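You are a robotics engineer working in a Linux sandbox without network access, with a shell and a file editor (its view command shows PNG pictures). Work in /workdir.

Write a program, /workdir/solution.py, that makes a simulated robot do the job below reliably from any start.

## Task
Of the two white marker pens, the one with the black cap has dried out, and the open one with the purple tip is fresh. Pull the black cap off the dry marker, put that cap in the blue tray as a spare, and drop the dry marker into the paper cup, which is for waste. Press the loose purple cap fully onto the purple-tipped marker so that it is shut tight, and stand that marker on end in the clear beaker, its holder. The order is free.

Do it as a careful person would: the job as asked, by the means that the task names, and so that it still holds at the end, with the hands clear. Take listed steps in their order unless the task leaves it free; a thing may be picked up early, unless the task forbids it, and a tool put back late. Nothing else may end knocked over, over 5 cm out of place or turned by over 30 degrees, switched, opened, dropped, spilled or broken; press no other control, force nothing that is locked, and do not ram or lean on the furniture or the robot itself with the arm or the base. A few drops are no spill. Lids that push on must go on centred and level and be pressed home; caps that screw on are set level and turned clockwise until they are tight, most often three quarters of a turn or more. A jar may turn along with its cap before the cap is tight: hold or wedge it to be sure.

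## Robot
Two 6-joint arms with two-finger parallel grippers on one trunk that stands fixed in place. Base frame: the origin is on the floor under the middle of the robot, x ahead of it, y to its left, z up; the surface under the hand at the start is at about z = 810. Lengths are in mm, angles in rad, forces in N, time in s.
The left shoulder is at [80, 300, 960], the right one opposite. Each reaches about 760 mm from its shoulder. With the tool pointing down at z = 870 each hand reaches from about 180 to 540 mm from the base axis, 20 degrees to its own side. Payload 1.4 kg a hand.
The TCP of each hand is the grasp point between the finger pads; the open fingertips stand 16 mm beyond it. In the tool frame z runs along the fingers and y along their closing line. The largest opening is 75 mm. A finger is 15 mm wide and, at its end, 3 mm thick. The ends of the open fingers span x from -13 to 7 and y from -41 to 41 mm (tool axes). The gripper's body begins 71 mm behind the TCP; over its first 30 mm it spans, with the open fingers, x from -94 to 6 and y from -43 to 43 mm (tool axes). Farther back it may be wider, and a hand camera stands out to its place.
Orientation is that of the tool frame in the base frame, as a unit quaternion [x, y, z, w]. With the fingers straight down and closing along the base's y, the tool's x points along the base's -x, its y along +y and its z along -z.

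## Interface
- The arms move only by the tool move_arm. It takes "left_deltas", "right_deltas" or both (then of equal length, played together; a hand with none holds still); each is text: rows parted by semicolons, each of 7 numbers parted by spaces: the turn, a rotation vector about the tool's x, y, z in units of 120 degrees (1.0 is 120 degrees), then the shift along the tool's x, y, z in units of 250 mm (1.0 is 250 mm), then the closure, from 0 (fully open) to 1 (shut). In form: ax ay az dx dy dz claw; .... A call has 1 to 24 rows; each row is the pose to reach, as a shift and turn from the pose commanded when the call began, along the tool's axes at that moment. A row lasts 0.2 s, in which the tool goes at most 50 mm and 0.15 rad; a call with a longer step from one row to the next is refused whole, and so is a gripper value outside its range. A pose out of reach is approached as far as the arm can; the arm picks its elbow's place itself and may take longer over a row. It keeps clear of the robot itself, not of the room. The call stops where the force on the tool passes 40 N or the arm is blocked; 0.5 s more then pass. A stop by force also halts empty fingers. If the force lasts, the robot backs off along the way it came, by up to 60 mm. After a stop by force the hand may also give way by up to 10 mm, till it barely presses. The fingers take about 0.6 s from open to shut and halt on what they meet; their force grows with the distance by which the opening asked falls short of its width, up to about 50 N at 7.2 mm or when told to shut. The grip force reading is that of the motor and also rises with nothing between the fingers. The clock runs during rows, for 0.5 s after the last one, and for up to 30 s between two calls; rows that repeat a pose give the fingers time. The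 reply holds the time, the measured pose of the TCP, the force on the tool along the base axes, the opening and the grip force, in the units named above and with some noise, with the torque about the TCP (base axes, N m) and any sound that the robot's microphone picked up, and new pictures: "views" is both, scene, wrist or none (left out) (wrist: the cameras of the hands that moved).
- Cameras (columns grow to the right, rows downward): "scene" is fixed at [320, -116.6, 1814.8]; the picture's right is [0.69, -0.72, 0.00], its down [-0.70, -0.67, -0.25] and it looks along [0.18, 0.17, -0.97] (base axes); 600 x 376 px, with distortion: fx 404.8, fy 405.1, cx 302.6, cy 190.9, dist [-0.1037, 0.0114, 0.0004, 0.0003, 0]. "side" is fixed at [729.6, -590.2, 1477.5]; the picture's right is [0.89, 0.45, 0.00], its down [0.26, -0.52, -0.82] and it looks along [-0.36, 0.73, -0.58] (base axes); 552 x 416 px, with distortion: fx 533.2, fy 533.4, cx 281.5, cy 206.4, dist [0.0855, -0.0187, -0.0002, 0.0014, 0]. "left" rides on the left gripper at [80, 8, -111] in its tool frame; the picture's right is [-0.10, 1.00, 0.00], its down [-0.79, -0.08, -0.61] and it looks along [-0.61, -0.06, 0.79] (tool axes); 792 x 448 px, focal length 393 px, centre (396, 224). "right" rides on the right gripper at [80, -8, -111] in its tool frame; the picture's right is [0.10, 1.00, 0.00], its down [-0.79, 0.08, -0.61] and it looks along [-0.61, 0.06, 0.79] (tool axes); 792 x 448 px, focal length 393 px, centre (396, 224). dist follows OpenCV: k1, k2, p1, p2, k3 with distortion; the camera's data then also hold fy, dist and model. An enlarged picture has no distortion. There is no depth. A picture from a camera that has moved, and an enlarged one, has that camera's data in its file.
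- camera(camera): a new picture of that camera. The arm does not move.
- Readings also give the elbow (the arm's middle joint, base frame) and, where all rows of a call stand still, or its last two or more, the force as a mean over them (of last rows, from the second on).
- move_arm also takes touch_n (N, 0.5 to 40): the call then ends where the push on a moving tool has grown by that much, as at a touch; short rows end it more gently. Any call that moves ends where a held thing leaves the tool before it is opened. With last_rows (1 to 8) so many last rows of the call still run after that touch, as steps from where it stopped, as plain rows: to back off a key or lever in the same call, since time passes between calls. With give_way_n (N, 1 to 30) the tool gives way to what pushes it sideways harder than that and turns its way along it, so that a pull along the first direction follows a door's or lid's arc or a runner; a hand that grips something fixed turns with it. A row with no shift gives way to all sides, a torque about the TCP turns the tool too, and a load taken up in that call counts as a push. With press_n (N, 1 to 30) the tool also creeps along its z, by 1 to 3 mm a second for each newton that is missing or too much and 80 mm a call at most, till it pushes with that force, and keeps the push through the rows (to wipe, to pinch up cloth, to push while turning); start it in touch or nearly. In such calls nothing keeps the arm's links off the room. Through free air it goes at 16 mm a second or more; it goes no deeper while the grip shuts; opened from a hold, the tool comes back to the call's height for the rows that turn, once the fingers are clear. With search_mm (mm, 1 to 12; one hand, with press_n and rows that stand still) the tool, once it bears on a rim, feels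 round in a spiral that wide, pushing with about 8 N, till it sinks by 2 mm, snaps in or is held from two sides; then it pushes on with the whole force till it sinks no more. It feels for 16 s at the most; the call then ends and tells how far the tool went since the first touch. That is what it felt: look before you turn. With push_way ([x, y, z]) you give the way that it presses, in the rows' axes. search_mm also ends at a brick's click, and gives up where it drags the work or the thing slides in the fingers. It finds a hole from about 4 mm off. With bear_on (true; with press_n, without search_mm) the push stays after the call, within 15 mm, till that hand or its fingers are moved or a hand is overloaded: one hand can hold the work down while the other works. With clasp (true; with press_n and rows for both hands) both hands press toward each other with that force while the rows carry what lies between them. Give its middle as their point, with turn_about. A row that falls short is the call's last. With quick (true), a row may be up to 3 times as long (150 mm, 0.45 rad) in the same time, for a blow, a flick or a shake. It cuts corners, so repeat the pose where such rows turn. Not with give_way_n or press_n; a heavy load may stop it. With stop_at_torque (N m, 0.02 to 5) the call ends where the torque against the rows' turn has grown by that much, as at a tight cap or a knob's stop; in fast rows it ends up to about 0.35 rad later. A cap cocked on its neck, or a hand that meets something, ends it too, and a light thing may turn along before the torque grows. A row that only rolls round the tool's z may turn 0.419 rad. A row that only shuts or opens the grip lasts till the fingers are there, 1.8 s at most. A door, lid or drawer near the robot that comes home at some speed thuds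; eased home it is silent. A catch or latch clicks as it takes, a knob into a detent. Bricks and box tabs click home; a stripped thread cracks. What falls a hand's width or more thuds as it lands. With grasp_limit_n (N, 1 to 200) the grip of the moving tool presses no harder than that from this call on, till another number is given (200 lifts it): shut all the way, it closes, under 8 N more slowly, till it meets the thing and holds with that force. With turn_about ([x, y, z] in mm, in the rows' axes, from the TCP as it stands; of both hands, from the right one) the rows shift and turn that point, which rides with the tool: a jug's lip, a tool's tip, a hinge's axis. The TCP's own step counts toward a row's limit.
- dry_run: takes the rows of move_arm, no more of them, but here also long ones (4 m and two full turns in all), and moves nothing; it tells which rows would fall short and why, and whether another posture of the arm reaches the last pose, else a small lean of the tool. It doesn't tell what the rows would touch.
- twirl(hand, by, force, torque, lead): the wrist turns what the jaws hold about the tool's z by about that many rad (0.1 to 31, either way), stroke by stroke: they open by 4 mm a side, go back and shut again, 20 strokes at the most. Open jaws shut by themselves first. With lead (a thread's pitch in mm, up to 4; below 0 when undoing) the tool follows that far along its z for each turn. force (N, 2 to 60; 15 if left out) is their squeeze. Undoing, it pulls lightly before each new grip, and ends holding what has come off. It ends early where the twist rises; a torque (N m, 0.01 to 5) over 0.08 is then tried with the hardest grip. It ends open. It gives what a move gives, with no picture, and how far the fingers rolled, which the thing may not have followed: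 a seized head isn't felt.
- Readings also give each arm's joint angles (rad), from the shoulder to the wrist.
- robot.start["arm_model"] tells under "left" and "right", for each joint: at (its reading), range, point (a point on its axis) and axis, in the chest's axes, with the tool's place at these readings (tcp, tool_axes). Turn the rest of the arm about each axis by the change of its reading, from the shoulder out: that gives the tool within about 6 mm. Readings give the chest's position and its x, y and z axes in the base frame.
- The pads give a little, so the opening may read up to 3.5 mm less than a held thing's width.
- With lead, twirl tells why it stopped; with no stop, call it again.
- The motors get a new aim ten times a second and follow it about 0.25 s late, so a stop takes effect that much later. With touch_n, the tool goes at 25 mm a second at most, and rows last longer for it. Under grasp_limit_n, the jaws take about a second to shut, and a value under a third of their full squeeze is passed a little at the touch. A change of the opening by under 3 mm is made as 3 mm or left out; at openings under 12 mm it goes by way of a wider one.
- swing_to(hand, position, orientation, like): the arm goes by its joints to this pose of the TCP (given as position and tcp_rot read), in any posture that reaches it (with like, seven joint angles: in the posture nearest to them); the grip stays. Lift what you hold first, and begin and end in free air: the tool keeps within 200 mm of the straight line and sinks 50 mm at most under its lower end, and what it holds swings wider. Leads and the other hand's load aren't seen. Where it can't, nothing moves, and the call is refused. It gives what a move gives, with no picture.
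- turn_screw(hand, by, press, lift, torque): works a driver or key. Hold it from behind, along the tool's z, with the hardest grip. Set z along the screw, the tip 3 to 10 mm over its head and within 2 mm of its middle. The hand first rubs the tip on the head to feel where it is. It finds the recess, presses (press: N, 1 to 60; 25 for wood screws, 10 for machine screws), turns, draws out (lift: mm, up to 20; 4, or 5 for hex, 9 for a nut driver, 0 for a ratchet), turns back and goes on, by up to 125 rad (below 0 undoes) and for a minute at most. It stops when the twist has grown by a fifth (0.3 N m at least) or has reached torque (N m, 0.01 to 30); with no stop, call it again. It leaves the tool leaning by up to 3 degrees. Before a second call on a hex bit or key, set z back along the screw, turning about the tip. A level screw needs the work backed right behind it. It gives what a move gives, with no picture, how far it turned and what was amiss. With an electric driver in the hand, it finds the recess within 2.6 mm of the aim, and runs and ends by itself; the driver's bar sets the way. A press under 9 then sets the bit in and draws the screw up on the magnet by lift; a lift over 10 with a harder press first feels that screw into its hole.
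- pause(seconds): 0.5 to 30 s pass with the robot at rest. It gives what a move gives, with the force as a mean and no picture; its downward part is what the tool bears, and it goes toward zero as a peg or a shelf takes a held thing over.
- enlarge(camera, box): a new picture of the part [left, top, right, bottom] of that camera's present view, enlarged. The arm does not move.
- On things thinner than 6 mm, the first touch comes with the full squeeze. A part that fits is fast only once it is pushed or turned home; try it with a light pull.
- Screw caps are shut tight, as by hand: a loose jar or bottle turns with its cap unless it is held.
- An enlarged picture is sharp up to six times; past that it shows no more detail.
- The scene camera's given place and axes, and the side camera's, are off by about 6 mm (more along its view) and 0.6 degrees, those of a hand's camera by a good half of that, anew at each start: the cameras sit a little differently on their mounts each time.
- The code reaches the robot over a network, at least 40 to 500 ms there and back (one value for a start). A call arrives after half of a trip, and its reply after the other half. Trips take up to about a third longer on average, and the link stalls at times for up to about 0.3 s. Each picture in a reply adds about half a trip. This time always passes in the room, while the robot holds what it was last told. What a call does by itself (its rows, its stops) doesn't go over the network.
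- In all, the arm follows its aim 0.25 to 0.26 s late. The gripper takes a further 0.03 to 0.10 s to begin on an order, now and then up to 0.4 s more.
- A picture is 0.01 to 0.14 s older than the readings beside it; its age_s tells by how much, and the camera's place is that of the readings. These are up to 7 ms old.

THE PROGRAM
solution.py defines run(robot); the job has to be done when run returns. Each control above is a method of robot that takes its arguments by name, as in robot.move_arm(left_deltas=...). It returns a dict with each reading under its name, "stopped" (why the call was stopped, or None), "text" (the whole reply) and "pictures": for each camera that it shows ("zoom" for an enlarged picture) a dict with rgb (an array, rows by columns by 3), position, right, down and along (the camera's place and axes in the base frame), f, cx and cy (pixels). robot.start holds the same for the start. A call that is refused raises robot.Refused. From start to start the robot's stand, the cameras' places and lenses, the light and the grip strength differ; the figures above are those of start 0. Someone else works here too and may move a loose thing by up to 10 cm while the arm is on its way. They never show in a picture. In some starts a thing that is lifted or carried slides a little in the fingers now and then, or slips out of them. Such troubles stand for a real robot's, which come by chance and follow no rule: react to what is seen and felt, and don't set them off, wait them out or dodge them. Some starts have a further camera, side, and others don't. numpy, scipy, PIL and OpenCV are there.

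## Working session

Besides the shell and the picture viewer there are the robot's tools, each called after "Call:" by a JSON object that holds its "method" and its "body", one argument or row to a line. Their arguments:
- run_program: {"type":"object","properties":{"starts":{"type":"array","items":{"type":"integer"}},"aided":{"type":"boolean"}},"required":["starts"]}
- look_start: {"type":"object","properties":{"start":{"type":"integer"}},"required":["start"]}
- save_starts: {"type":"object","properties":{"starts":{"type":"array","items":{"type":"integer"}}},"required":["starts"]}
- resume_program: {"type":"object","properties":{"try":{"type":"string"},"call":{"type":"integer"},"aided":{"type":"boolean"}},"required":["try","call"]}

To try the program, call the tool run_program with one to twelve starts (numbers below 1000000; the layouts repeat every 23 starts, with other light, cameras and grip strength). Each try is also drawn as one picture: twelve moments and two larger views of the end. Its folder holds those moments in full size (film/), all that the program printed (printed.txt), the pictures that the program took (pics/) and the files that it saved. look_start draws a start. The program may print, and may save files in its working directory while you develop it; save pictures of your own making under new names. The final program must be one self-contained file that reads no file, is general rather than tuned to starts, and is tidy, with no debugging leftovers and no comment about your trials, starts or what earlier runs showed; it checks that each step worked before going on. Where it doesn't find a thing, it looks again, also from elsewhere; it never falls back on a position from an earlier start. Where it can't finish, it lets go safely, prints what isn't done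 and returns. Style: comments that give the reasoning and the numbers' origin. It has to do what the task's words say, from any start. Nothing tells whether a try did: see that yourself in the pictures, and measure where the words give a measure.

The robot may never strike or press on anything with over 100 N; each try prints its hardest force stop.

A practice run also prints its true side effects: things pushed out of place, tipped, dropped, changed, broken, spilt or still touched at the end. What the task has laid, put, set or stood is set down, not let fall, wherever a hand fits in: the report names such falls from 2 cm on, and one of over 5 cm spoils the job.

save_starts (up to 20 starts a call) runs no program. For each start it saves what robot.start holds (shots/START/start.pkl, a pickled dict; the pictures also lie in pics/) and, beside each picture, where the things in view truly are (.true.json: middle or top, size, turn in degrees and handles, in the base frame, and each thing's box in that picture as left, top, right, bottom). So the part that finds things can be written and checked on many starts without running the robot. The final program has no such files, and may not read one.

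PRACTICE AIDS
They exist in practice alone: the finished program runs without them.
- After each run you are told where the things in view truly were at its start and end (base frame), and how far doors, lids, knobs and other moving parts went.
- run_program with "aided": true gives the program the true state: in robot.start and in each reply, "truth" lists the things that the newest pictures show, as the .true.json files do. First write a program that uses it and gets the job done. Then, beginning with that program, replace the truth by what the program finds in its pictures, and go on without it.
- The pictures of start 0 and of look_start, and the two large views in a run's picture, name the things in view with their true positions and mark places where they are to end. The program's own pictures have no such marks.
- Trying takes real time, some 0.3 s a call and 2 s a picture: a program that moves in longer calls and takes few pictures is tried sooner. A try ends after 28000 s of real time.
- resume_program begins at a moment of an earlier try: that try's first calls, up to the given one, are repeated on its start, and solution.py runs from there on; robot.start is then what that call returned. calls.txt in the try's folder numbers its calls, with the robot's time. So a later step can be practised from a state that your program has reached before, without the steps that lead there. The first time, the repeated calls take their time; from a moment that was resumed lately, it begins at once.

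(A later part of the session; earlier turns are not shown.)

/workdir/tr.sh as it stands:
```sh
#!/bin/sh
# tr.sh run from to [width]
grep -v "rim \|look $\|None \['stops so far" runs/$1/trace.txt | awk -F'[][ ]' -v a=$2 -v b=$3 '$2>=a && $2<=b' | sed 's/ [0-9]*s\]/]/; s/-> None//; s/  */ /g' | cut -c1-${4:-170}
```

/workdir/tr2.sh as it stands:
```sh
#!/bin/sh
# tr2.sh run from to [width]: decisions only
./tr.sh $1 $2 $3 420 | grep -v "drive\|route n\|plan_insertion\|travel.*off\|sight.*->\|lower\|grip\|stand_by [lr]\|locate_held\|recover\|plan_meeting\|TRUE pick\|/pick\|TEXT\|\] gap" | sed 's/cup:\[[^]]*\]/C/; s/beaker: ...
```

Call:
{"method": "run_program", "body": {
  "starts": [20,40,46,59,1],
  "aided": true
}}

```text
start 20: the program ran to its end; ended at 1210 s after 694 calls; force stops 0; side effects: none; picture: runs/036_start20/film.png
truly, at the start (base frame, mm): marker middle [420.0, 161.0, 819.0], turned 0.0 degrees; paper cup middle [570.0, 110.0, 866.0], turned 0.0 degrees; marker middle [450.0, -89.0, 819.0], turned 0.0 degrees; beaker middle [510.0, -170.0, 875.0], turned 0.0 degrees; experiment module middle [540.0, -390.0, 860.0], turned 0.0 degrees; first desk right drawer middle [492.0, -230.0, 691.0], slid to 0.0 (shut 0.0, open 320.0); marker cap middle [420.0, 108.0, 819.0], turned 0.0 degrees; parts tray middle [500.0, 430.0, 845.0], turned 90.0 degrees; marker cap middle [410.0, 70.0, 831.0], turned 0.0 degrees; first desk left drawer middle [492.0, 370.0, 691.0], slid to 0.0 (shut 0.0, open 320.0); first power console direct voltage knob middle [701.0, -280.0, 930.0], turned to 0.0 degrees (shut 0.0, open 240.0); first power console direct current switch middle [705.0, -180.0, 910.0], turned to -7.0 degrees (shut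 -7.0, open 7.0); first power console voltage knob middle [701.0, 330.0, 925.0], turned to -0.0 degrees (shut 0.0, open 228.0)
truly, at the end (base frame, mm): marker middle [572.0, 112.0, 889.0], turned -100.0 degrees; paper cup middle [570.0, 110.0, 866.0], turned 0.0 degrees; marker middle [515.0, -163.0, 873.0], turned -62.0 degrees; beaker middle [510.0, -170.0, 875.0], turned 0.0 degrees; parts tray middle [500.0, 430.0, 845.0], turned 90.0 degrees; experiment module middle [540.0, -390.0, 860.0], turned 0.0 degrees; fuse holder middle [409.0, -347.0, 680.0], turned -90.0 degrees; first desk left drawer middle [492.0, 370.0, 691.0], slid to 0.0 (shut 0.0, open 320.0)
truly, parts that move: first desk right drawer slides from 0 (shut) to 320 (open) mm: 0 at the start, 0 to 0 on the way, 0 at the end; first desk left drawer slides from 0 (shut) to 320 (open) mm: 0 at the start, 0 to 0 on the way, 0 at the end; first power console direct voltage knob turns from 0 (shut) to 240 (open) degrees: 0 at the start, 0 to 0 on the way, 0 at the end; first power console direct current switch turns from -7 (shut) to 7 (open) degrees: -7 at the start, -7 to -7 on the way, -7 at the end; first power console voltage knob turns from 0 (shut) to 228 (open) degrees: -0 at the start, -0 to -0 on the way, -0 at the end; first voltmeter input switch turns from -7 (shut) to 7 (open) degrees: -7 at the start, -7 to -7 on the way, -7 at the end; first reverse contactor plunger slides from 0 (shut) to 5 (open) mm: -0 at the start, -0 to -0 on the way, -0 at the end; first contactor module reverse button slides from 0 (shut) to 3 (open) mm: -0 at the start, -0 to -0 on the way, -0 at the end
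[103] Setback: the black marker is no longer where it was
[201] Setback: no way to take the black cap
[430] Setback: not found: black cap
[509] Setback: the black cap is no longer where it was
[547] Setback: the black cap is no longer where it was
[603] Setback: the black cap is no longer where it was
[616] Setback: no way to take the black cap
[694] Setback: not found: black cap
[694] The purple marker is in the beaker.
[694] NOT DONE: the black cap is not seen in the tray.
[694] The black marker is in the cup.

start 40: the program ran to its end; ended at 664 s after 326 calls; force stops 0; side effects: none; picture: runs/036_start40/film.png
truly, at the start (base frame, mm): marker middle [370.0, 161.0, 819.0], turned 0.0 degrees; paper cup middle [520.0, 110.0, 866.0], turned 0.0 degrees; marker middle [400.0, -89.0, 819.0], turned 0.0 degrees; beaker middle [460.0, -170.0, 875.0], turned 0.0 degrees; parts tray middle [450.0, 430.0, 845.0], turned 90.0 degrees; marker cap middle [370.0, 108.0, 819.0], turned 0.0 degrees; experiment module middle [490.0, -390.0, 860.0], turned 0.0 degrees; first desk left drawer middle [442.0, 370.0, 691.0], slid to 0.0 (shut 0.0, open 320.0); marker cap middle [360.0, 70.0, 831.0], turned 0.0 degrees; first desk right drawer middle [442.0, -230.0, 691.0], slid to 0.0 (shut 0.0, open 320.0); first power console voltage knob middle [651.0, 330.0, 925.0], turned to -0.0 degrees (shut 0.0, open 228.0); first power console direct voltage knob middle [651.0, -280.0, 930.0], turned to 0.0 degrees (shut 0.0, open 240.0); first power console direct current switch middle [655.0, -180.0, 910.0], turned to -7.0 degrees (shut -7.0, open 7.0); first contactor module stop button middle [694.0, 317.0, 1215.0], slid to -0.0 (shut 0.0, open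 3.0)
truly, at the end (base frame, mm): marker middle [536.0, 122.0, 873.0], turned -61.0 degrees; paper cup middle [520.0, 110.0, 866.0], turned 0.0 degrees; marker middle [468.0, -161.0, 873.0], turned -42.0 degrees; beaker middle [460.0, -170.0, 875.0], turned 0.0 degrees; parts tray middle [450.0, 430.0, 845.0], turned 90.0 degrees; marker cap middle [456.0, 434.0, 823.0], turned -1.0 degrees; experiment module middle [490.0, -390.0, 860.0], turned 0.0 degrees; first desk left drawer middle [442.0, 370.0, 691.0], slid to 0.0 (shut 0.0, open 320.0)
truly, parts that move: first desk left drawer slides from 0 (shut) to 320 (open) mm: 0 at the start, 0 to 0 on the way, 0 at the end; first desk right drawer slides from 0 (shut) to 320 (open) mm: 0 at the start, 0 to 0 on the way, 0 at the end; first power console voltage knob turns from 0 (shut) to 228 (open) degrees: -0 at the start, -0 to -0 on the way, -0 at the end; first power console direct voltage knob turns from 0 (shut) to 240 (open) degrees: 0 at the start, 0 to 0 on the way, 0 at the end; first power console direct current switch turns from -7 (shut) to 7 (open) degrees: -7 at the start, -7 to -7 on the way, -7 at the end; first contactor module stop button slides from 0 (shut) to 3 (open) mm: -0 at the start, -0 to -0 on the way, -0 at the end; first resistance box hundreds knob turns from 0 (shut) to 270 (open) degrees: 270 at the start, 270 to 270 on the way, 270 at the end; first resistance box tens knob turns from 0 (shut) to 270 (open) degrees: 0 at the start, 0 to 0 on the way, 0 at the end
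[326] The purple marker is in the beaker.
[326] The black cap is in the tray.
[326] The black marker is in the cup.

start 46: the program ran to its end; ended at 601 s after 314 calls; force stops 0; side effects: none; picture: runs/036_start46/film.png
truly, at the start (base frame, mm): marker middle [470.0, 161.0, 819.0], turned 0.0 degrees; paper cup middle [620.0, 110.0, 866.0], turned 0.0 degrees; marker middle [500.0, -89.0, 819.0], turned 0.0 degrees; beaker middle [560.0, -170.0, 875.0], turned 0.0 degrees; parts tray middle [550.0, 430.0, 845.0], turned 90.0 degrees; marker cap middle [470.0, 108.0, 819.0], turned 0.0 degrees; experiment module middle [590.0, -390.0, 860.0], turned 0.0 degrees; marker cap middle [460.0, 70.0, 831.0], turned 0.0 degrees; first desk right drawer middle [542.0, -230.0, 691.0], slid to 0.0 (shut 0.0, open 320.0); first desk left drawer middle [542.0, 370.0, 691.0], slid to 0.0 (shut 0.0, open 320.0); first power console direct voltage knob middle [751.0, -280.0, 930.0], turned to 0.0 degrees (shut 0.0, open 240.0); first power console voltage knob middle [751.0, 330.0, 925.0], turned to -0.0 degrees (shut 0.0, open 228.0); first power console direct current switch middle [755.0, -180.0, 910.0], turned to -7.0 degrees (shut -7.0, open 7.0); first power console start button middle [755.0, 522.0, 890.0], slid to -0.0 (shut 0.0, open 3.0)
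truly, at the end (base frame, mm): marker middle [608.0, 103.0, 871.0], turned -41.0 degrees; paper cup middle [622.0, 110.0, 866.0], turned 0.0 degrees; marker middle [556.0, -167.0, 873.0], turned -59.0 degrees; beaker middle [560.0, -170.0, 875.0], turned 0.0 degrees; marker cap middle [523.0, 430.0, 823.0], turned -91.0 degrees; parts tray middle [550.0, 430.0, 845.0], turned 90.0 degrees; fuse holder middle [459.0, -347.0, 680.0], turned -90.0 degrees; experiment module middle [590.0, -390.0, 860.0], turned 0.0 degrees
truly, parts that move: first desk right drawer slides from 0 (shut) to 320 (open) mm: 0 at the start, 0 to 0 on the way, 0 at the end; first desk left drawer slides from 0 (shut) to 320 (open) mm: 0 at the start, 0 to 0 on the way, 0 at the end; first power console direct voltage knob turns from 0 (shut) to 240 (open) degrees: 0 at the start, 0 to 0 on the way, 0 at the end; first power console voltage knob turns from 0 (shut) to 228 (open) degrees: -0 at the start, -0 to -0 on the way, -0 at the end; first power console direct current switch turns from -7 (shut) to 7 (open) degrees: -7 at the start, -7 to -7 on the way, -7 at the end; first power console start button slides from 0 (shut) to 3 (open) mm: -0 at the start, -0 to -0 on the way, -0 at the end; first contactor module stop button slides from 0 (shut) to 3 (open) mm: -0 at the start, -0 to -0 on the way, -0 at the end; first resistance box tens knob turns from 0 (shut) to 270 (open) degrees: 0 at the start, 0 to 0 on the way, 0 at the end
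[314] The purple marker is in the beaker.
[314] The black cap is in the tray.
[314] The black marker is in the cup.

start 59: the program ran to its end; ended at 553 s after 332 calls; force stops 0; side effects: none; picture: runs/036_start59/film.png
truly, at the start (base frame, mm): marker middle [420.0, 111.0, 819.0], turned 0.0 degrees; paper cup middle [570.0, 60.0, 866.0], turned 0.0 degrees; marker middle [450.0, -139.0, 819.0], turned 0.0 degrees; beaker middle [510.0, -220.0, 875.0], turned 0.0 degrees; parts tray middle [500.0, 380.0, 845.0], turned 90.0 degrees; first desk right drawer middle [492.0, -280.0, 691.0], slid to 0.0 (shut 0.0, open 320.0); first desk left drawer middle [492.0, 320.0, 691.0], slid to 0.0 (shut 0.0, open 320.0); marker cap middle [420.0, 58.0, 819.0], turned 0.0 degrees; experiment module middle [540.0, -440.0, 860.0], turned 0.0 degrees; marker cap middle [410.0, 20.0, 831.0], turned 0.0 degrees; first power console voltage knob middle [701.0, 280.0, 925.0], turned to -0.0 degrees (shut 0.0, open 228.0); first power console direct voltage knob middle [701.0, -330.0, 930.0], turned to 0.0 degrees (shut 0.0, open 240.0); first power console direct current switch middle [705.0, -230.0, 910.0], turned to -7.0 degrees (shut -7.0, open 7.0); first power console start button middle [705.0, 472.0, 890.0], slid to -0.0 (shut 0.0, open 3.0)
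truly, at the end (base frame, mm): marker middle [574.0, 79.0, 873.0], turned 10.0 degrees; paper cup middle [570.0, 59.0, 866.0], turned 0.0 degrees; marker middle [510.0, -224.0, 873.0], turned 17.0 degrees; beaker middle [510.0, -220.0, 875.0], turned 0.0 degrees; parts tray middle [500.0, 380.0, 845.0], turned 90.0 degrees; marker cap middle [499.0, 379.0, 823.0], turned 90.0 degrees; experiment module middle [540.0, -440.0, 860.0], turned 0.0 degrees; fuse holder middle [409.0, -397.0, 680.0], turned -90.0 degrees; marker cap middle [510.0, -224.0, 926.0], turned 11.0 degrees
truly, parts that move: first desk right drawer slides from 0 (shut) to 320 (open) mm: 0 at the start, 0 to 0 on the way, 0 at the end; first desk left drawer slides from 0 (shut) to 320 (open) mm: 0 at the start, 0 to 0 on the way, 0 at the end; first power console voltage knob turns from 0 (shut) to 228 (open) degrees: -0 at the start, -0 to -0 on the way, -0 at the end; first power console direct voltage knob turns from 0 (shut) to 240 (open) degrees: 0 at the start, 0 to 0 on the way, 0 at the end; first power console direct current switch turns from -7 (shut) to 7 (open) degrees: -7 at the start, -7 to -7 on the way, -7 at the end; first power console start button slides from 0 (shut) to 3 (open) mm: -0 at the start, -0 to -0 on the way, -0 at the end; first contactor module reverse button slides from 0 (shut) to 3 (open) mm: -0 at the start, -0 to -0 on the way, -0 at the end; first contactor module stop button slides from 0 (shut) to 3 (open) mm: -0 at the start, -0 to -0 on the way, -0 at the end
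[332] The purple marker is in the beaker.
[332] The black cap is in the tray.
[332] The black marker is in the cup.

start 1: the program ran to its end; ended at 630 s after 331 calls; force stops 0; side effects: none; picture: runs/036_start1/film.png
truly, at the start (base frame, mm): marker middle [420.0, 111.0, 819.0], turned 0.0 degrees; paper cup middle [570.0, 60.0, 866.0], turned 0.0 degrees; marker middle [450.0, -139.0, 819.0], turned 0.0 degrees; beaker middle [510.0, -220.0, 875.0], turned 0.0 degrees; parts tray middle [500.0, 380.0, 845.0], turned 90.0 degrees; terminal strip middle [411.0, -280.0, 671.0], turned -86.0 degrees; first desk right drawer middle [492.0, -280.0, 691.0], slid to 0.0 (shut 0.0, open 320.0); first desk left drawer middle [492.0, 320.0, 691.0], slid to 0.0 (shut 0.0, open 320.0); experiment module middle [540.0, -440.0, 860.0], turned 0.0 degrees; marker cap middle [420.0, 58.0, 819.0], turned 0.0 degrees; marker cap middle [410.0, 20.0, 831.0], turned 0.0 degrees; first power console direct voltage knob middle [701.0, -330.0, 930.0], turned to 0.0 degrees (shut 0.0, open 240.0); first power console direct current switch middle [705.0, -230.0, 910.0], turned to -7.0 degrees (shut -7.0, open 7.0)
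truly, at the end (base frame, mm): marker middle [580.0, 75.0, 872.0], turned -50.0 degrees; paper cup middle [570.0, 59.0, 866.0], turned 0.0 degrees; marker middle [516.0, -218.0, 873.0], turned 6.0 degrees; beaker middle [510.0, -220.0, 875.0], turned 0.0 degrees; parts tray middle [500.0, 380.0, 845.0], turned 90.0 degrees; marker cap middle [504.0, 381.0, 823.0], turned -90.0 degrees; fuse holder middle [409.0, -397.0, 680.0], turned -90.0 degrees; experiment module middle [540.0, -440.0, 860.0], turned 0.0 degrees
truly, parts that move: first desk right drawer slides from 0 (shut) to 320 (open) mm: 0 at the start, 0 to 0 on the way, 0 at the end; first desk left drawer slides from 0 (shut) to 320 (open) mm: 0 at the start, 0 to 0 on the way, 0 at the end; first power console direct voltage knob turns from 0 (shut) to 240 (open) degrees: 0 at the start, 0 to 0 on the way, 0 at the end; first power console direct current switch turns from -7 (shut) to 7 (open) degrees: -7 at the start, -7 to -7 on the way, -7 at the end; first reverse contactor plunger slides from 0 (shut) to 5 (open) mm: -0 at the start, -0 to -0 on the way, -0 at the end; first contactor module reverse button slides from 0 (shut) to 3 (open) mm: -0 at the start, -0 to -0 on the way, -0 at the end; first forward contactor plunger slides from 0 (shut) to 5 (open) mm: -0 at the start, -0 to -0 on the way, -0 at the end; first resistance box tens knob turns from 0 (shut) to 270 (open) degrees: 0 at the start, 0 to 0 on the way, 0 at the end
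[331] The purple marker is in the beaker.
[331] The black cap is in the tray.
[331] The black marker is in the cup.
```

```bash
cd /workdir && ls && wc -l src/*.py && ./tr2.sh 036_start20 0 260 220 | head -150
```

```text
dev
ed.py
mk.sh
mont.py
pics
runs
shots
solution.py
src
src_v1
src_v2
src_v3
src_v4
start0
tr.sh
tr2.sh
trace.txt
v
   133 src/a_head.py
   283 src/b_vision.py
   139 src/c_survey.py
   152 src/d_world.py
   209 src/e_arm.py
   210 src/f_body.py
   142 src/fz_calibrate.py
   165 src/g_plan.py
   238 src/h_couple.py
   153 src/i_lookout.py
   567 src/j_job.py
  2391 total
[4] calibrate 
[7] edges_within [575 100 922] -> 365 
[9] edges_within [ 516 -177 940] -> 244 
[9] find_tray position:[ 386 126 1826] right:[-1. -0.06 0. ] down:[-0.06 0.98 -0.2 ] along:[ 0.01 -0.2 -0.98] f:450 cx:302 cy:190 fy:450 dist:[-0.1 0.01 0. 0. 0. ] model:radial age_s:0.03 rgb:.. 
[16] /look C B black marker+ [426 118 819 ] [-0. -1. -0.] purple marker [ 456 -128 819 ] [ 0. -1. 0.] purple cap [416 59 810 ] [-0. 0. 1.] fit#6
[19] solve n=8 rms 0.25 max 0.4 [ 0. 0.2 -0. -0.9 0.7 -0.7 -3.6 -2.7 0.8] [0. 0. 0. 0. 0. 0. 0. 0. 0.] fit#9
[19] solve n=9 rms 0.23 max 0.3 [ 0. 0.2 0. -0.9 0.4 -0.8 -3.1 -1.8 0.4] [0. 0. 0. 0. 0. 0. 0. 0. 0.] fit#9
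[22] solve n=12 rms 0.36 max 0.6 [ 0. 0.3 -0.2 -1.2 0.3 -0.9 -5.3 -1.2 -0.1] [0. 0. 0. 0. 0. 0. 0. 0. 0.] fit#12
[22] solve n=13 rms 0.42 max 0.6 [ 0. 0.4 -0.1 -0.7 0.2 -1.4 -2.4 -0.5 0.6] [0. 0. 0. 0. 0. 0. 0. 0. 0.] fit#12
[25] solve n=15 rms 0.46 max 0.8 [-0.2 0.2 -0.1 -0. 0.1 -1.8 0.4 0.8 0.7] [0. 0. 0. 0. 0. 0. 0. 0. 0.] fit#15
[25] solve n=16 rms 0.50 max 1.1 [-0.2 0.1 -0.1 0. -0. -1.8 0.5 1.2 -0.1] [0. 0. 0. 0. 0. 0. 0. 0. 0.] fit#15
[27] solve n=19 rms 0.57 max 1.1 [-0.4 0.3 -0.5 0.4 -0.3 -2. 0.4 2.8 -1.4] [0. 0. 0. 0. 0. 0. 0. 0. 0.] fit#18
[27] solve n=20 rms 0.69 max 1.9 [-0.5 0.5 -0.6 0.7 -0.5 -2.1 1.1 4. -1.3] [0. 0. 0. 0. 0. 0. 0. 0. 0.] fit#18
[30] solve n=23 rms 0.72 max 1.8 [-0.3 0.4 -0.4 0.9 -0.5 -1.5 2.4 2.6 0. ] [0. 0. 0. 0. 0. 0. 0. 0. 0.] fit#21
[35] solve n=26 rms 0.69 max 1.7 [-0.4 0.4 -0.4 0.9 -0.5 -1.5 2. 3.4 -0.2] [-0. -0.1 -0.1 -1.3 -0.6 -1. -5.5 2.4 0.4] fit#24
[35] solve n=27 rms 0.71 max 1.8 [-0.4 0.4 -0.4 0.8 -0.5 -1.5 2.2 2.8 0. ] [ 0. -0.1 -0.1 -1.5 -1.1 -1.2 -6.9 3.9 0.6] fit#24
[37] solve n=30 rms 0.68 max 1.9 [-0.2 0.3 -0.4 0.9 -0.5 -1.5 2.7 3. -0.1] [ 0. 0. 0.1 -2.2 -1.3 -1.3 -9.3 3.6 2.3] fit#27
[37] solve n=31 rms 0.68 max 1.9 [-0.2 0.3 -0.4 0.8 -0.5 -1.5 2.9 3.4 -0. ] [ 0.2 -0.1 0.2 -2.4 -1.6 -1.1 -10 2.9 2.5] fit#27
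[41] solve n=34 rms 0.67 max 1.9 [-0.3 0.3 -0.4 0.8 -0.5 -1.5 2.7 3.7 -0. ] [ 0.3 0.1 0.3 -2.7 -1.2 -0.8 -9.8 1. 5.1] fit#30
[41] solve n=35 rms 0.67 max 2.0 [-0.3 0.3 -0.4 0.8 -0.5 -1.5 2.7 3.7 0.2] [ 0.3 -0. 0.4 -2.9 -1.1 -1.1 -10 1. 4.1] fit#30
[44] solve n=38 rms 0.68 max 2.0 [-0.2 0.3 -0.4 0.8 -0.5 -1.5 2.9 3.5 0.2] [ 0.3 0.1 0.6 -3.5 -1.1 -1.1 -11 0.9 6.3] fit#33
[44] solve n=39 rms 0.67 max 2.0 [-0.2 0.3 -0.4 0.8 -0.5 -1.5 2.8 3.5 0.2] [ 0.3 0.1 0.7 -3.6 -1.1 -1.2 -11 1. 6.6] fit#33
[46] solve n=41 rms 0.74 max 2.1 [-0.4 0.4 -0.4 0.8 -0.5 -1.4 2.6 4.1 0.3] [ 0.5 0. 0.7 -3.5 -1.3 -0.7 -11 -0.2 6.1] fit#36
[46] solve n=43 rms 0.75 max 2.4 [-0.5 0.3 -0.4 0.8 -0.5 -1.4 2.5 4.5 0.2] [ 0.7 -0. 0.7 -3.4 -1.3 -0.5 -10 -1. 5.7] fit#36
[51] find_tray position:[ 384 128 1833] right:[-1. -0.06 0.01] down:[-0.06 0.98 -0.19] along:[ 0.01 -0.19 -0.98] f:450 cx:302 cy:190 fy:450 dist:[-0.1 0.01 0. 0. 0. ] model:radial age_s:0.05 rgb:.. 
[61] find_tray position:[ 662 954 1609] right:[-0.95 0.3 0. ] down:[ 0.15 0.49 -0.86] along:[-0.26 -0.82 -0.52] f:552 cx:281 cy:206 fy:552 dist:[ 0.09 -0.02 -0. 0. 0. ] model:radial age_s:0.03 rgb:.. -> [507 327 880] [33
[68] peer [540 420 810]
[68] plan_vantage left .. [1: [-0. -0. -1.] .. [-0. -0. -1.]] 480 -> T[ 327 489 1115 ] z[ 0.73 -0.31 -0.61] x[ 0.48 -0.42 0.77] 
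[71] find_tray position:[ 277 483 1238] right:[-0.55 -0.81 -0.22] down:[-0.78 0.59 -0.22] along:[ 0.31 0.06 -0.95] f:392 cx:396 cy:224 age_s:0.04 rgb:.. -> [506 432 880] [130 87] 
[77] peer [380 420 810]
[77] plan_vantage left .. [1: [-0. -0. -1.] .. [-0. -0. -1.]] 480 -> T[ 228 395 1076] z[ 0.38 0.18 -0.91] x[-0.86 0.43 -0.28] 
[81] peer [540 140 810]
[81] plan_vantage left .. [1: [-0. -0. -1.] .. [-0. -0. -1.]] 480 -> T[ 378 185 1079] z[ 0.39 -0.11 -0.91] x[-0.88 0.25 -0.41] 
[89] peer [380 140 810]
[89] plan_vantage left .. [1: [-0. -0. -1.] .. [-0. -0. -1.]] 480 -> T[ 291 190 1043] z[ 0.25 -0.19 -0.95] x[-0.92 0.28 -0.29] 
[96] /look C B purple marker [ 448 -120 819 ] [ 0. -1. 0.] purple cap [408 68 810 ] [0. 0. 1.] T black marker [421 127 819 ] [-0. -1. -0.] black cap [ 260 -201 810 ] [ 0. -0. 1.] fit#56
[96] pick black marker [421 127 819 ] [-0. -1. -0.] grasp(left turn 180 lean 20 s -76 o 42)
[102] sight left black marker [421 127 819 ] [-0. -1. -0.] !! the black marker is no longer where it was
[103] PRINT Setback: the black marker is no longer where it was
[115] occupied tray scene -> False 
[115] peer [506 431 880 ]
[115] plan_vantage left .. [1: [-0. -0. -1.] .. [-0. -0. -1.]] 480 -> T[ 353 428 1060] z[ 0.41 -0.01 -0.91] x[-0.91 -0.11 -0.41] 
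[119] occupied tray left -> False 
[123] /look T C B black marker+ [418 127 819 ] [-0. -1. 0.] purple marker [ 448 -121 819 ] [ 0. -1. -0.] purple cap [408 68 810 ] [0. 0. 1.] black cap [431 83 819 ] [-0.03 1. -0. ] fit#62
[123] pick black marker+ [418 127 819 ] [-0. -1. 0.] grasp(left turn 180 lean 20 s -76 o 42)
[144] BOX left black marker None gap 16 off [ 0. 0. -1.] tilt 90/90 g [0.3 0. 0.9]
[151] /look T black cap [431 83 819 ] [-0.03 1. -0. ] C B purple marker [ 448 -120 819 ] [ 0. -1. 0.] purple cap [408 68 810 ] [0. 0. 1.] fit#66
[151] deliver left [10: T[ 567 118 1071] z[ 0.07 -0.94 -0.34] x[ 0.03 -0.34 0.94] .. T[567 118 972] z[ 0.07 -0.94 -0.34] x[ 0.03 -0.34 0.94]]
[151] plan_vantage right .. [2: [-1. -0.08 -0. ] .. [1. 0.08 0. ]] 330 -> T[ 377 -50 1136] z[ 0.62 0.53 -0.59] x[-0.56 -0.24 -0.8 ] 
[157] BOX left black marker None gap 16 off [-1. 0. -2.] tilt 180/179 g [-0.9 -0. 0.3]
[160] confirm left cup
[162] BOX left black marker None gap 16 off [-1. 0. -1.] tilt 179/179 g [-0.9 -0. 0.3]
[165] BOX left black marker None gap 16 off [-2. -1. -4.] tilt 180/179 g [-0.9 -0. 0.3]
[167] BOX left black marker None gap 16 off [-2. -1. -4.] tilt 180/179 g [-0.9 -0. 0.3]
[170] BOX left black marker None gap 16 off [-1. -1. -3.] tilt 180/179 g [-0.9 0. 0.3]
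[175] BOX left black marker None gap 32 off [-23 -5. 4.] tilt 180/179 g [-0.9 0. 0.3]
[177] TRUE deliver [('', [572, 112, 889], -100, 180), ('', [450, -89, 819], 0.0, 90), (' cap', [572, 112, 837], -100, 180), (' cap', [410, 70, 831], 0.0, 0)]
[195] occupied tray scene -> False 
[196] edges_within [568 109 922] -> 1080 
[196] occupied cup scene -> True 
[196] peer [506 431 880 ]
[196] plan_vantage left .. [1: [-0. -0. -1.] .. [-0. -0. -1.]] 480 -> T[ 379 386 1067] z[ 0.34 0.08 -0.94] x[-0.81 -0.49 -0.34] 
[201] /look T C B purple marker [ 448 -121 818] [ 0. -1. -0.] purple cap [408 68 810 ] [0. 0. 1.] black cap [582 91 819 ] [ 0.92 0.4 -0. ] fit#77
[201] plan_grasps black cap [582 91 819 ] [ 0.92 0.4 -0. ] left [2: -76 .. 28] -> 
[201] plan_grasps black cap [582 91 819 ] [ 0.92 0.4 -0. ] right [2: -76 .. 28] -> 
[201] relocate black cap [582 91 819 ] [ 0.92 0.4 -0. ]
[201] plan_grasps black cap [582 91 819 ] [ 0.92 0.4 -0. ] [7: -68 .. 24] -> 
[201] /relocate !! no way to take the black cap
[201] PRINT Setback: no way to take the black cap
[209] occupied tray scene -> False 
[216] occupied tray scene -> False 
[216] peer [506 431 880 ]
[216] plan_vantage left .. [1: [-0. -0. -1.] .. [-0. -0. -1.]] 480 -> T[ 391 406 1032] z[ 0.37 0.11 -0.92] x[-0.93 -0.03 -0.38] 
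[220] occupied tray left -> False 
[226] occupied tray side -> False 
[226] peer [540 420 810]
[226] plan_vantage left .. [1: [-0. -0. -1.] .. [-0. -0. -1.]] 480 -> T[ 277 410 1167 ] z[ 0.79 -0.05 -0.61] x[ 0.58 -0.24 0.78] 
[231] occupied tray left -> False 
[233] peer [380 420 810]
[233] plan_vantage left .. [1: [-0. -0. -1.] .. [-0. -0. -1.]] 480 -> T[ 237 392 1065] z[ 0.37 0.11 -0.92] x[-0.93 -0.01 -0.37] 
[237] occupied tray left -> False 
[238] peer [540 140 810]
[238] plan_vantage left .. [1: [-0. -0. -1.] .. [-0. -0. -1.]] 480 -> T[ 259 175 1135] z[ 0.84 -0.04 -0.54] x[0.53 0.26 0.81] 
[245] occupied tray left -> False 
[247] peer [380 140 810]
[247] plan_vantage left .. [1: [-0. -0. -1.] .. [-0. -0. -1.]] 480 -> T[ 231 194 1082] z[ 0.35 -0.28 -0.89] x[-0.88 -0.43 -0.21] 
[252] occupied tray left -> False 
[254] peer [ 540 -140 810]
[254] plan_vantage right .. [1: [-0. -0. -1.] .. [-0. -0. -1.]] 480 -> T[ 383 -177 1082] z[ 0.41 0.07 -0.91] x[-0.88 -0.24 -0.41] 
[260] occupied tray right -> False 
```

```bash
cd /workdir && cat src/a_head.py src/b_vision.py
```

```text
"""Uncap and bin the dry marker, keep its cap, cap the fresh marker and stand it in the beaker.

Lengths are in mm, angles in rad, forces in N; places are in the base frame unless noted.
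"""
import contextlib
import copy
import functools
import itertools
import math
from collections import Counter, namedtuple

import cv2
import numpy as np
from scipy import ndimage
from scipy.spatial.distance import cdist
from scipy.spatial.transform import Rotation

DESK = 810.0                      # height of the desk top, from the robot's description
UP = np.array([0.0, 0.0, 1.0])
deg = math.radians

# Sizes of the things, measured in enlarged pictures.
RADIUS = 9.0                      # barrel and cap
BARREL = 90.5                     # white part, from the butt to the shoulder
NECK, NECK_RADIUS = 16.5, 6.0     # coloured part that the cap slides over
NIB = 27.5                        # shoulder to the point of the felt tip
CAP = 43.0
VESSELS = {'cup': (112.0, 44.0, 31.0), 'beaker': (130.0, 50.0, 50.0)}     # height, radius of rim and of foot
TRAY_SIDES, TRAY_HEIGHT = (180.0, 260.0), 70.0
FLOORS = {'cup': 8.0, 'beaker': 4.0, 'tray': 3.0}                         # inner floor over the desk
HOMES = {'purple marker': 'beaker', 'black cap': 'tray', 'black marker': 'cup'}


class Setback(Exception):
    """A step did not work out; the caller tidies up, looks again and goes on from what it sees."""


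class Halted(Setback):
    """A move ended before its goal: by force, or at the end of the arm's reach."""


# ---------------------------------------------------------------- geometry

def unit(v):
    v = np.asarray(v, float)
    return v / max(np.linalg.norm(v), 1e-9)


def flat(v):
    return unit([v[0], v[1], 0.0])


def heading(angle):
    return np.array([math.cos(angle), math.sin(angle), 0.0])


def angle_between(u, v):
    return math.acos(np.clip(unit(u) @ unit(v), -1, 1))


def rot(vector):
    return cv2.Rodrigues(np.asarray(vector, float))[0]


def rotvec(R):
    return Rotation.from_matrix(R).as_rotvec()


def frame(z, x):
    """Rotation whose third axis is z and whose first axis is as near to x as can be."""
    z = unit(z)
    x = unit(np.asarray(x, float) - np.dot(x, z) * z)
    return np.column_stack([x, np.cross(z, x), z])


def pose(R, p):
    T = np.eye(4)
    T[:3, :3], T[:3, 3] = R, p
    return T


def inverse(T):
    return pose(T[:3, :3].T, -T[:3, :3].T @ T[:3, 3])


def apply(T, points):
    return np.asarray(points, float) @ T[:3, :3].T + T[:3, 3]


def shifted(T, shift):
    return pose(T[:3, :3], T[:3, 3] + shift)


def apart(A, B):
    """Distance and angle between two poses."""
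    return np.linalg.norm(A[:3, 3] - B[:3, 3]), np.linalg.norm(rotvec(A[:3, :3].T @ B[:3, :3]))


def between(A, B, t):
    turn = rotvec(A[:3, :3].T @ B[:3, :3])
    return pose(A[:3, :3] @ rot(turn * t), A[:3, 3] + (B[:3, 3] - A[:3, 3]) * t)


def leaning(camera_side, lean):
    """Hand orientation: fingers down and tilted by lean away from the side that the camera is on."""
    h, c, s = flat(camera_side), math.cos(lean), math.sin(lean)
    return frame(-UP * c - h * s, h * c - UP * s)


class Rod(namedtuple('Rod', 'point axis')):
    """Pose of a marker (point: its shoulder, axis: towards the tip) or of a cap (point: its
    mouth, axis: towards the shut end). A cap that is home has the same Rod as its marker."""

    def at(self, s):
        return self.point + np.multiply.outer(s, self.axis)

    def moved(self, T):
        return Rod(apply(T, self.point), T[:3, :3] @ self.axis)

    def shifted(self, shift):
        return Rod(self.point + shift, self.axis)

    def reversed(self, s):
        """The same line from its other end, which lies s along the axis."""
        return Rod(self.at(s), -self.axis)


def hand_for(held, goal, closing):
    """Hand pose that brings a held Rod (tool frame) to goal, the fingers closing along closing."""
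    R = frame(goal.axis, closing) @ frame(held.axis, [0, 1, 0]).T
    return pose(R, goal.point - R @ held.point)


# ---------------------------------------------------------------- pictures

def project(pic, points):
    d = np.asarray(points, float) - pic['position']
    depth = np.maximum(d @ pic['along'], 1.0)
    x, y = d @ pic['right'] / depth, d @ pic['down'] / depth
    if pic.get('dist') is not None:
        k1, k2, p1, p2, k3 = pic['dist']
        r2 = np.minimum(x * x + y * y, 2.0)       # the lens model folds back far outside the picture
        k = 1 + r2 * (k1 + r2 * (k2 + r2 * k3))
        x, y = (x * k + 2 * p1 * x * y + p2 * (r2 + 2 * x * x),
                y * k + p1 * (r2 + 2 * y * y) + 2 * p2 * x * y)
    return np.stack([pic['cx'] + pic['f'] * x, pic['cy'] + pic.get('fy', pic['f']) * y], -1)


def camera_pose(pic):
    return pose(np.column_stack([pic['right'], pic['down'], pic['along']]), pic['position'])


def mounted(pic, C):
    """A picture, or a camera's data, with the camera at the pose C."""
    return {**pic, 'right': C[:3, 0], 'down': C[:3, 1], 'along': C[:3, 2], 'position': C[:3, 3]}


def in_picture(pic, points, border=2):
    u = project(pic, points)
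    h, w = pic['rgb'].shape[:2]
    return (u[..., 0] > border) & (u[..., 0] < w - 1 - border) & (u[..., 1] > border) & (u[..., 1] < h - 1 - border)


def sample(image, u):
    """Values of an image at an array of pixel places, interpolated."""
    u = np.asarray(u, np.float32)
    if u.ndim == 2:
        return sample(image, u[None])[0]
    return cv2.remap(image, u[..., 0], u[..., 1], cv2.INTER_LINEAR, borderMode=cv2.BORDER_REPLICATE)


def white_balance(rgb):
    """Gains for red, green and blue that make the desk, the largest bright surface in a picture, grey."""
    pixels = rgb.reshape(-1, 3).astype(np.float32)
    desk = np.median(pixels[pixels.sum(1) >= np.percentile(pixels.sum(1), 70)], 0) + 1
    return desk.mean() / desk


def colour_maps(rgb):
    """How white, black and purple each pixel is, whatever the light.

    White and black are log brightness, so that a step in them is a contrast; purple is the share
    by which green falls short of red and blue (about 0.5 on the cap, 0 on grey, below 0 on the tray).
    """
    r, g, b = np.moveaxis(rgb, -1, 0)
    grey = (r + g + b) / 3
    return {'white': np.log(grey + 30), 'black': -np.log(grey + 30),
            'purple': np.clip((np.minimum(r, b) - g) / (grey + 12), 0, 0.4)}


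class View:
    """A picture redrawn as if the camera looked straight at one place, at a fixed scale there."""

    def __init__(self, pic, centre, size, scale=4.0):
        self.pic, self.scale = pic, scale
        self.eye = np.asarray(pic['position'], float)
        distance = np.linalg.norm(centre - self.eye)
        right, down, along = frame(centre - self.eye, pic['right']).T
        half = size * scale / 2
        self.cam = dict(position=self.eye, right=right, down=down, along=along, f=scale * distance, cx=half, cy=half)
        steps = (np.arange(int(2 * half)) - half) / scale
        grid = centre + steps[None, :, None] * right + steps[:, None, None] * down
        surplus = pic['f'] / distance / scale
        rgb = pic['rgb']
        if surplus > 1.3:                         # average rather than skip pixels
            rgb = cv2.GaussianBlur(rgb, (0, 0), 0.4 * surplus)
        self.rgb = sample(rgb, project(pic, grid))
        self.maps = colour_maps(cv2.GaussianBlur(self.rgb, (0, 0), 1.0))

    def pixels(self, points):
        return project(self.cam, points)

    def shade(self, colour, points):
        return sample(self.maps[colour], self.pixels(points))


# ---------------------------------------------------------------- fitting markers and caps

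# A shape is a list of cylinders along the axis. Their ends (-1, 1) stand free or butt on the next part.
Part = namedtuple('Part', 'colour start stop radius free butting')
EDGE = {'white': 0.10, 'black': 0.35, 'purple': 0.12}     # step in a colour map that makes a clear edge


def cap_shape(colour):
    return [Part(colour, 0.0, CAP, RADIUS, (-1, 1), ())]


def marker_shape(colour, capped):
    barrel = Part('white', -BARREL, 0.0, RADIUS, (-1,), (1,))
    if capped:
        return [barrel, Part(colour, 0.0, CAP, RADIUS, (1,), (-1,))]
    return [barrel, Part(colour, 0.0, NECK - 1, NECK_RADIUS, (), (-1,)), Part(colour, NECK + 4, NIB, 1.7, (1,), ())]


class Outline:
    """Points on a shape's outline as one camera sees it, and their outward directions."""

    def __init__(self, shape, rod, eye):
        rows = []
        for part in shape:
            count = int(np.clip((part.stop - part.start) / 2, 3, 18))
            for s in np.linspace(part.start + 1.5, part.stop - 1.5, count):
                rows += [(s, part.radius, side * np.pi / 2, 0, part.colour) for side in (-1, 1)]
            for end in part.free + part.butting:
                s = part.stop if end > 0 else part.start
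                # If the end's face shows, its far rim bounds the thing, otherwise its near rim.
                shows = end * rod.axis @ (eye - rod.at(s)) > 0
                if shows and end in part.butting:     # hidden by the next part
                    continue
                middle = np.pi if shows else 0.0
                spread = np.linspace(-0.9, 0.9, 7) if part.radius > 3 else [0.0]
                rows += [(s, part.radius, middle + turn, end, part.colour) for turn in spread]
        self.s, self.radius, self.turn, self.end, self.colour = (np.array(c) for c in zip(*rows))
        self.eye = eye
        # Seen at a slant, a thin part hides behind a thick one.
        rays = self.points(rod)[:, None] - rod.point + np.outer(np.arange(2, 50, 1.5), unit(eye - rod.point))
        s = rays @ rod.axis
        r = np.linalg.norm(rays - s[..., None] * rod.axis, axis=-1)
        self.keep(~np.any([(s > part.start) & (s < part.stop) & (r < part.radius - 0.7) for part in shape], (0, 2)))

    def keep(self, mask):
        for name in ('s', 'radius', 'turn', 'end', 'colour'):
            setattr(self, name, getattr(self, name)[mask])

    def points(self, rod, swell=0.0, ds=0.0, dturn=0.0):
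        towards = self.eye - rod.point
        towards = towards - (towards @ rod.axis) * rod.axis
        distance = np.linalg.norm(towards)
        near = towards / distance
        radius = self.radius + swell
        grazing = np.sign(self.turn) * np.arccos(np.minimum(radius / distance, 0.9))
        turn = np.where(self.end == 0, grazing, self.turn) + dturn
        across = np.cos(turn)[:, None] * near + np.sin(turn)[:, None] * np.cross(rod.axis, near)
        return rod.at(self.s + ds + self.end * swell) + radius[:, None] * across

    def normals(self, view, rod):
        side = self.end == 0
        u = view.pixels(self.points(rod))
        along = view.pixels(self.points(rod, ds=side * 0.5, dturn=~side * 0.05)) - u
        n = np.stack([along[:, 1], -along[:, 0]], -1) / np.linalg.norm(along, axis=1)[:, None]
        inside = view.pixels(rod.at(self.s - self.end * 3.0))
        return n * np.sign(np.sum(n * (u - inside), 1))[:, None]

    def steps(self, view, u, n):
        """How much the part's colour falls off outwards at pixels u (outline point, any, 2); 1 is a clear edge."""
        out = np.zeros(u.shape[:2], np.float32)
        for colour in set(self.colour):
            k = self.colour == colour
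            half = 0.6 * view.scale * n[k][:, None]
            out[k] = (sample(view.maps[colour], u[k] - half) - sample(view.maps[colour], u[k] + half)) / EDGE[colour]
            if colour == 'white':                 # a barrel's shaded side may be darker than the desk
                out[k] = np.maximum(out[k], np.minimum(-0.5 * out[k], 0.6))
        return np.maximum(out, -0.3)


def hidden_by(points, eye, balls, slack):
    """Which points have one of the balls (centres, radii) within slack of their line of sight."""
    centres, radii = balls
    rays = points - eye
    length = np.linalg.norm(rays, axis=1)
    others = centres - eye
    along = (rays / length[:, None]) @ others.T
    aside2 = np.sum(others ** 2, 1) - along ** 2
    return ((aside2 < (radii + slack) ** 2) & (along > 35) & (along < length[:, None])).any(1)


# How far a guess may be off: reach is the farthest shift, height and tilt are the usual errors
# along and out of the plane across normal (the line of sight if None), yaw is the largest turn in it.
Doubt = namedtuple('Doubt', 'reach normal height tilt yaw')
Fit = namedtuple('Fit', 'rod quality')
CLEAR = 0.6                       # quality from which a fit is believed; wrong ones stay near 0.5 or under


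def coarse_match(view, outline, guess, doubt):
    """Try all shifts, depths and turns within the doubt; the outline that meets most edges wins."""
    step = 0.7 if doubt.reach < 12 else 1.0
    grid = np.arange(-doubt.reach, doubt.reach + step / 2, step)
    shifts = np.array([(a, b) for a in grid for b in grid if a * a + b * b <= doubt.reach ** 2])
    across = shifts @ np.array([view.cam['right'], view.cam['down']])
    middle = guess.at(outline.s.mean())
    sight = unit(middle - view.eye)
    distance = np.linalg.norm(middle - view.eye)
    near = doubt.height > 2                       # only then does the apparent size tell the depth
    depths = distance * np.array([-0.08, -0.04, 0, 0.04, 0.08]) if near else [0.0]
    lying = abs(guess.axis @ doubt.normal) < 0.9
    spin = doubt.normal if lying else sight
    yaws = np.linspace(-doubt.yaw, doubt.yaw, 2 * int(doubt.yaw / 0.055 + 0.5) + 1)
    tilts = (-doubt.tilt, 0, doubt.tilt) if near and lying and doubt.tilt > 0.04 else (0,)
    weight = np.where(outline.end == 0, 1.0, 2.0) * np.where(outline.colour == 'white', 1.0, 1.5)
    best, best_score = guess, -np.inf
    for depth, yaw, tilt in itertools.product(depths, yaws, tilts):
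        R = rot(spin * yaw + np.cross(guess.axis, doubt.normal) * tilt)
        tried = Rod(middle + sight * depth + R @ (guess.point - middle), R @ guess.axis)
        u = view.pixels(outline.points(tried))[:, None] + shifts * view.scale
        steps = outline.steps(view, u, outline.normals(view, tried))
        moves = across * (1 + depth / distance) + sight * depth
        score = weight @ np.minimum(steps, 1.5) / weight.sum() - 0.08 * np.sum(shifts ** 2, 1) / doubt.reach ** 2
        if near:
            score -= 0.015 * (moves @ doubt.normal / doubt.height) ** 2
        k = score.argmax()
        if score[k] > best_score:
            best, best_score = tried.shifted(moves[k] - sight * depth), score[k]
    if not near:                                  # back onto the known plane, along the line of sight
        sight = unit(best.at(outline.s.mean()) - view.eye)
        best = best.shifted(sight * ((middle - best.at(outline.s.mean())) @ doubt.normal) / (sight @ doubt.normal))
    return best


def fit_rod(view, shape, guess, doubt, blockers=None):
    """Fit a shape's outline to the edges in a view.

    Parts of the outline that the blockers (balls on the robot) hide are left out; quality is the
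    share of the rest that lies on clear edges, with extra weight on the colour that fits worst.
    """
    outline = Outline(shape, guess, view.eye)
    points = outline.points(guess)
    visible = in_picture(view.pic, points)
    if blockers is not None:
        visible &= ~hidden_by(points, view.eye, blockers, 4.0)
    if visible.sum() < 8:
        return Fit(guess, 0.0)
    outline.keep(visible)
    s_mid = outline.s.mean()
    if doubt.normal is None:
        sight = guess.at(s_mid) - view.eye
        doubt = doubt._replace(normal=unit(sight - (sight @ guess.axis) * guess.axis))
    known = doubt.normal
    rod = coarse_match(view, outline, guess, doubt)
    start, swell = rod, 0.0

    def varied(x):
        e1, e2, _ = frame(rod.axis, UP if abs(rod.axis[2]) < 0.9 else [1, 0, 0]).T
        axis = unit(rod.axis + x[3] * e1 + x[4] * e2)
        return Rod(rod.at(s_mid) + x[:3] - s_mid * axis, axis), swell + x[5]

    for window in (3.0, 2.0, 1.5, 1.0, 1.0):
        u, n = view.pixels(outline.points(rod, swell)), outline.normals(view, rod)
        offsets = np.arange(-window * view.scale, window * view.scale + 0.1, 0.5)
        steps = outline.steps(view, u[:, None] + offsets[None, :, None] * n[:, None], n)
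        peak = (steps * np.exp(-0.5 * (offsets / (window * view.scale)) ** 2)).argmax(1)
        strength = steps[np.arange(len(u)), peak]
        # The middle of the step's crest is steadier than its highest sample.
        crest = np.maximum(steps - 0.6 * strength[:, None], 0) * (np.abs(offsets - offsets[peak][:, None]) <= 0.8 * view.scale)
        edge = u + n * ((crest @ offsets) / (crest.sum(1) + 1e-6))[:, None]

        def misfit(x):
            r, sw = varied(x)
            miss = np.sum((view.pixels(outline.points(r, sw)) - edge) * n, 1) / view.scale
            moved = r.at(s_mid) - guess.at(s_mid)
            leaned = r.axis - guess.axis
            out_of_plane = leaned if abs(guess.axis @ known) > 0.9 else (leaned @ known) * known
            # Flat facets and blur change the apparent radius by some tenths of a mm: swell.
            priors = np.r_[moved @ known / doubt.height, out_of_plane / doubt.tilt, sw / 0.15,
                           (r.at(s_mid) - start.at(s_mid)) / 15, (r.axis - start.axis) / (doubt.yaw + 0.003)]
            return miss, priors

        miss, priors = misfit(np.zeros(6))
        deltas = [misfit(1e-3 * e) for e in np.eye(6)]
        weight = np.clip(strength, 0, 1) / (1 + (miss / (0.35 * window)) ** 2) / 0.5
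        A = np.array([np.r_[(m - miss) * weight, p - priors] for m, p in deltas]).T / 1e-3
        rod, swell = varied(np.linalg.lstsq(A, -np.r_[miss * weight, priors], rcond=None)[0])
    good = (strength > 0.5) & (np.abs(miss) < 0.8)
    shares = [good[outline.colour == colour].mean() for colour in set(outline.colour) if (outline.colour == colour).sum() > 5]
    return Fit(rod, float(good.mean() + min(shares, default=0.0)) / 2)


def right_way_round(view, rod):
    """A cap's Rod, reversed if need be: a dark groove runs round a cap 4.5 mm from its shut end."""
    def groove(rod):
        arc = RADIUS * np.array([heading(a) for a in np.linspace(-0.7, 0.7, 7)]) @ frame(rod.axis, view.eye - rod.point).T
        profile = view.shade('white', rod.at(np.arange(CAP - 8.5, CAP - 0.9, 0.25))[:, None] + arc).mean(1)
        return (np.minimum(profile[:-12], profile[12:]) - profile[6:-6]).max()

    return max(rod, rod.reversed(CAP), key=groove)
```

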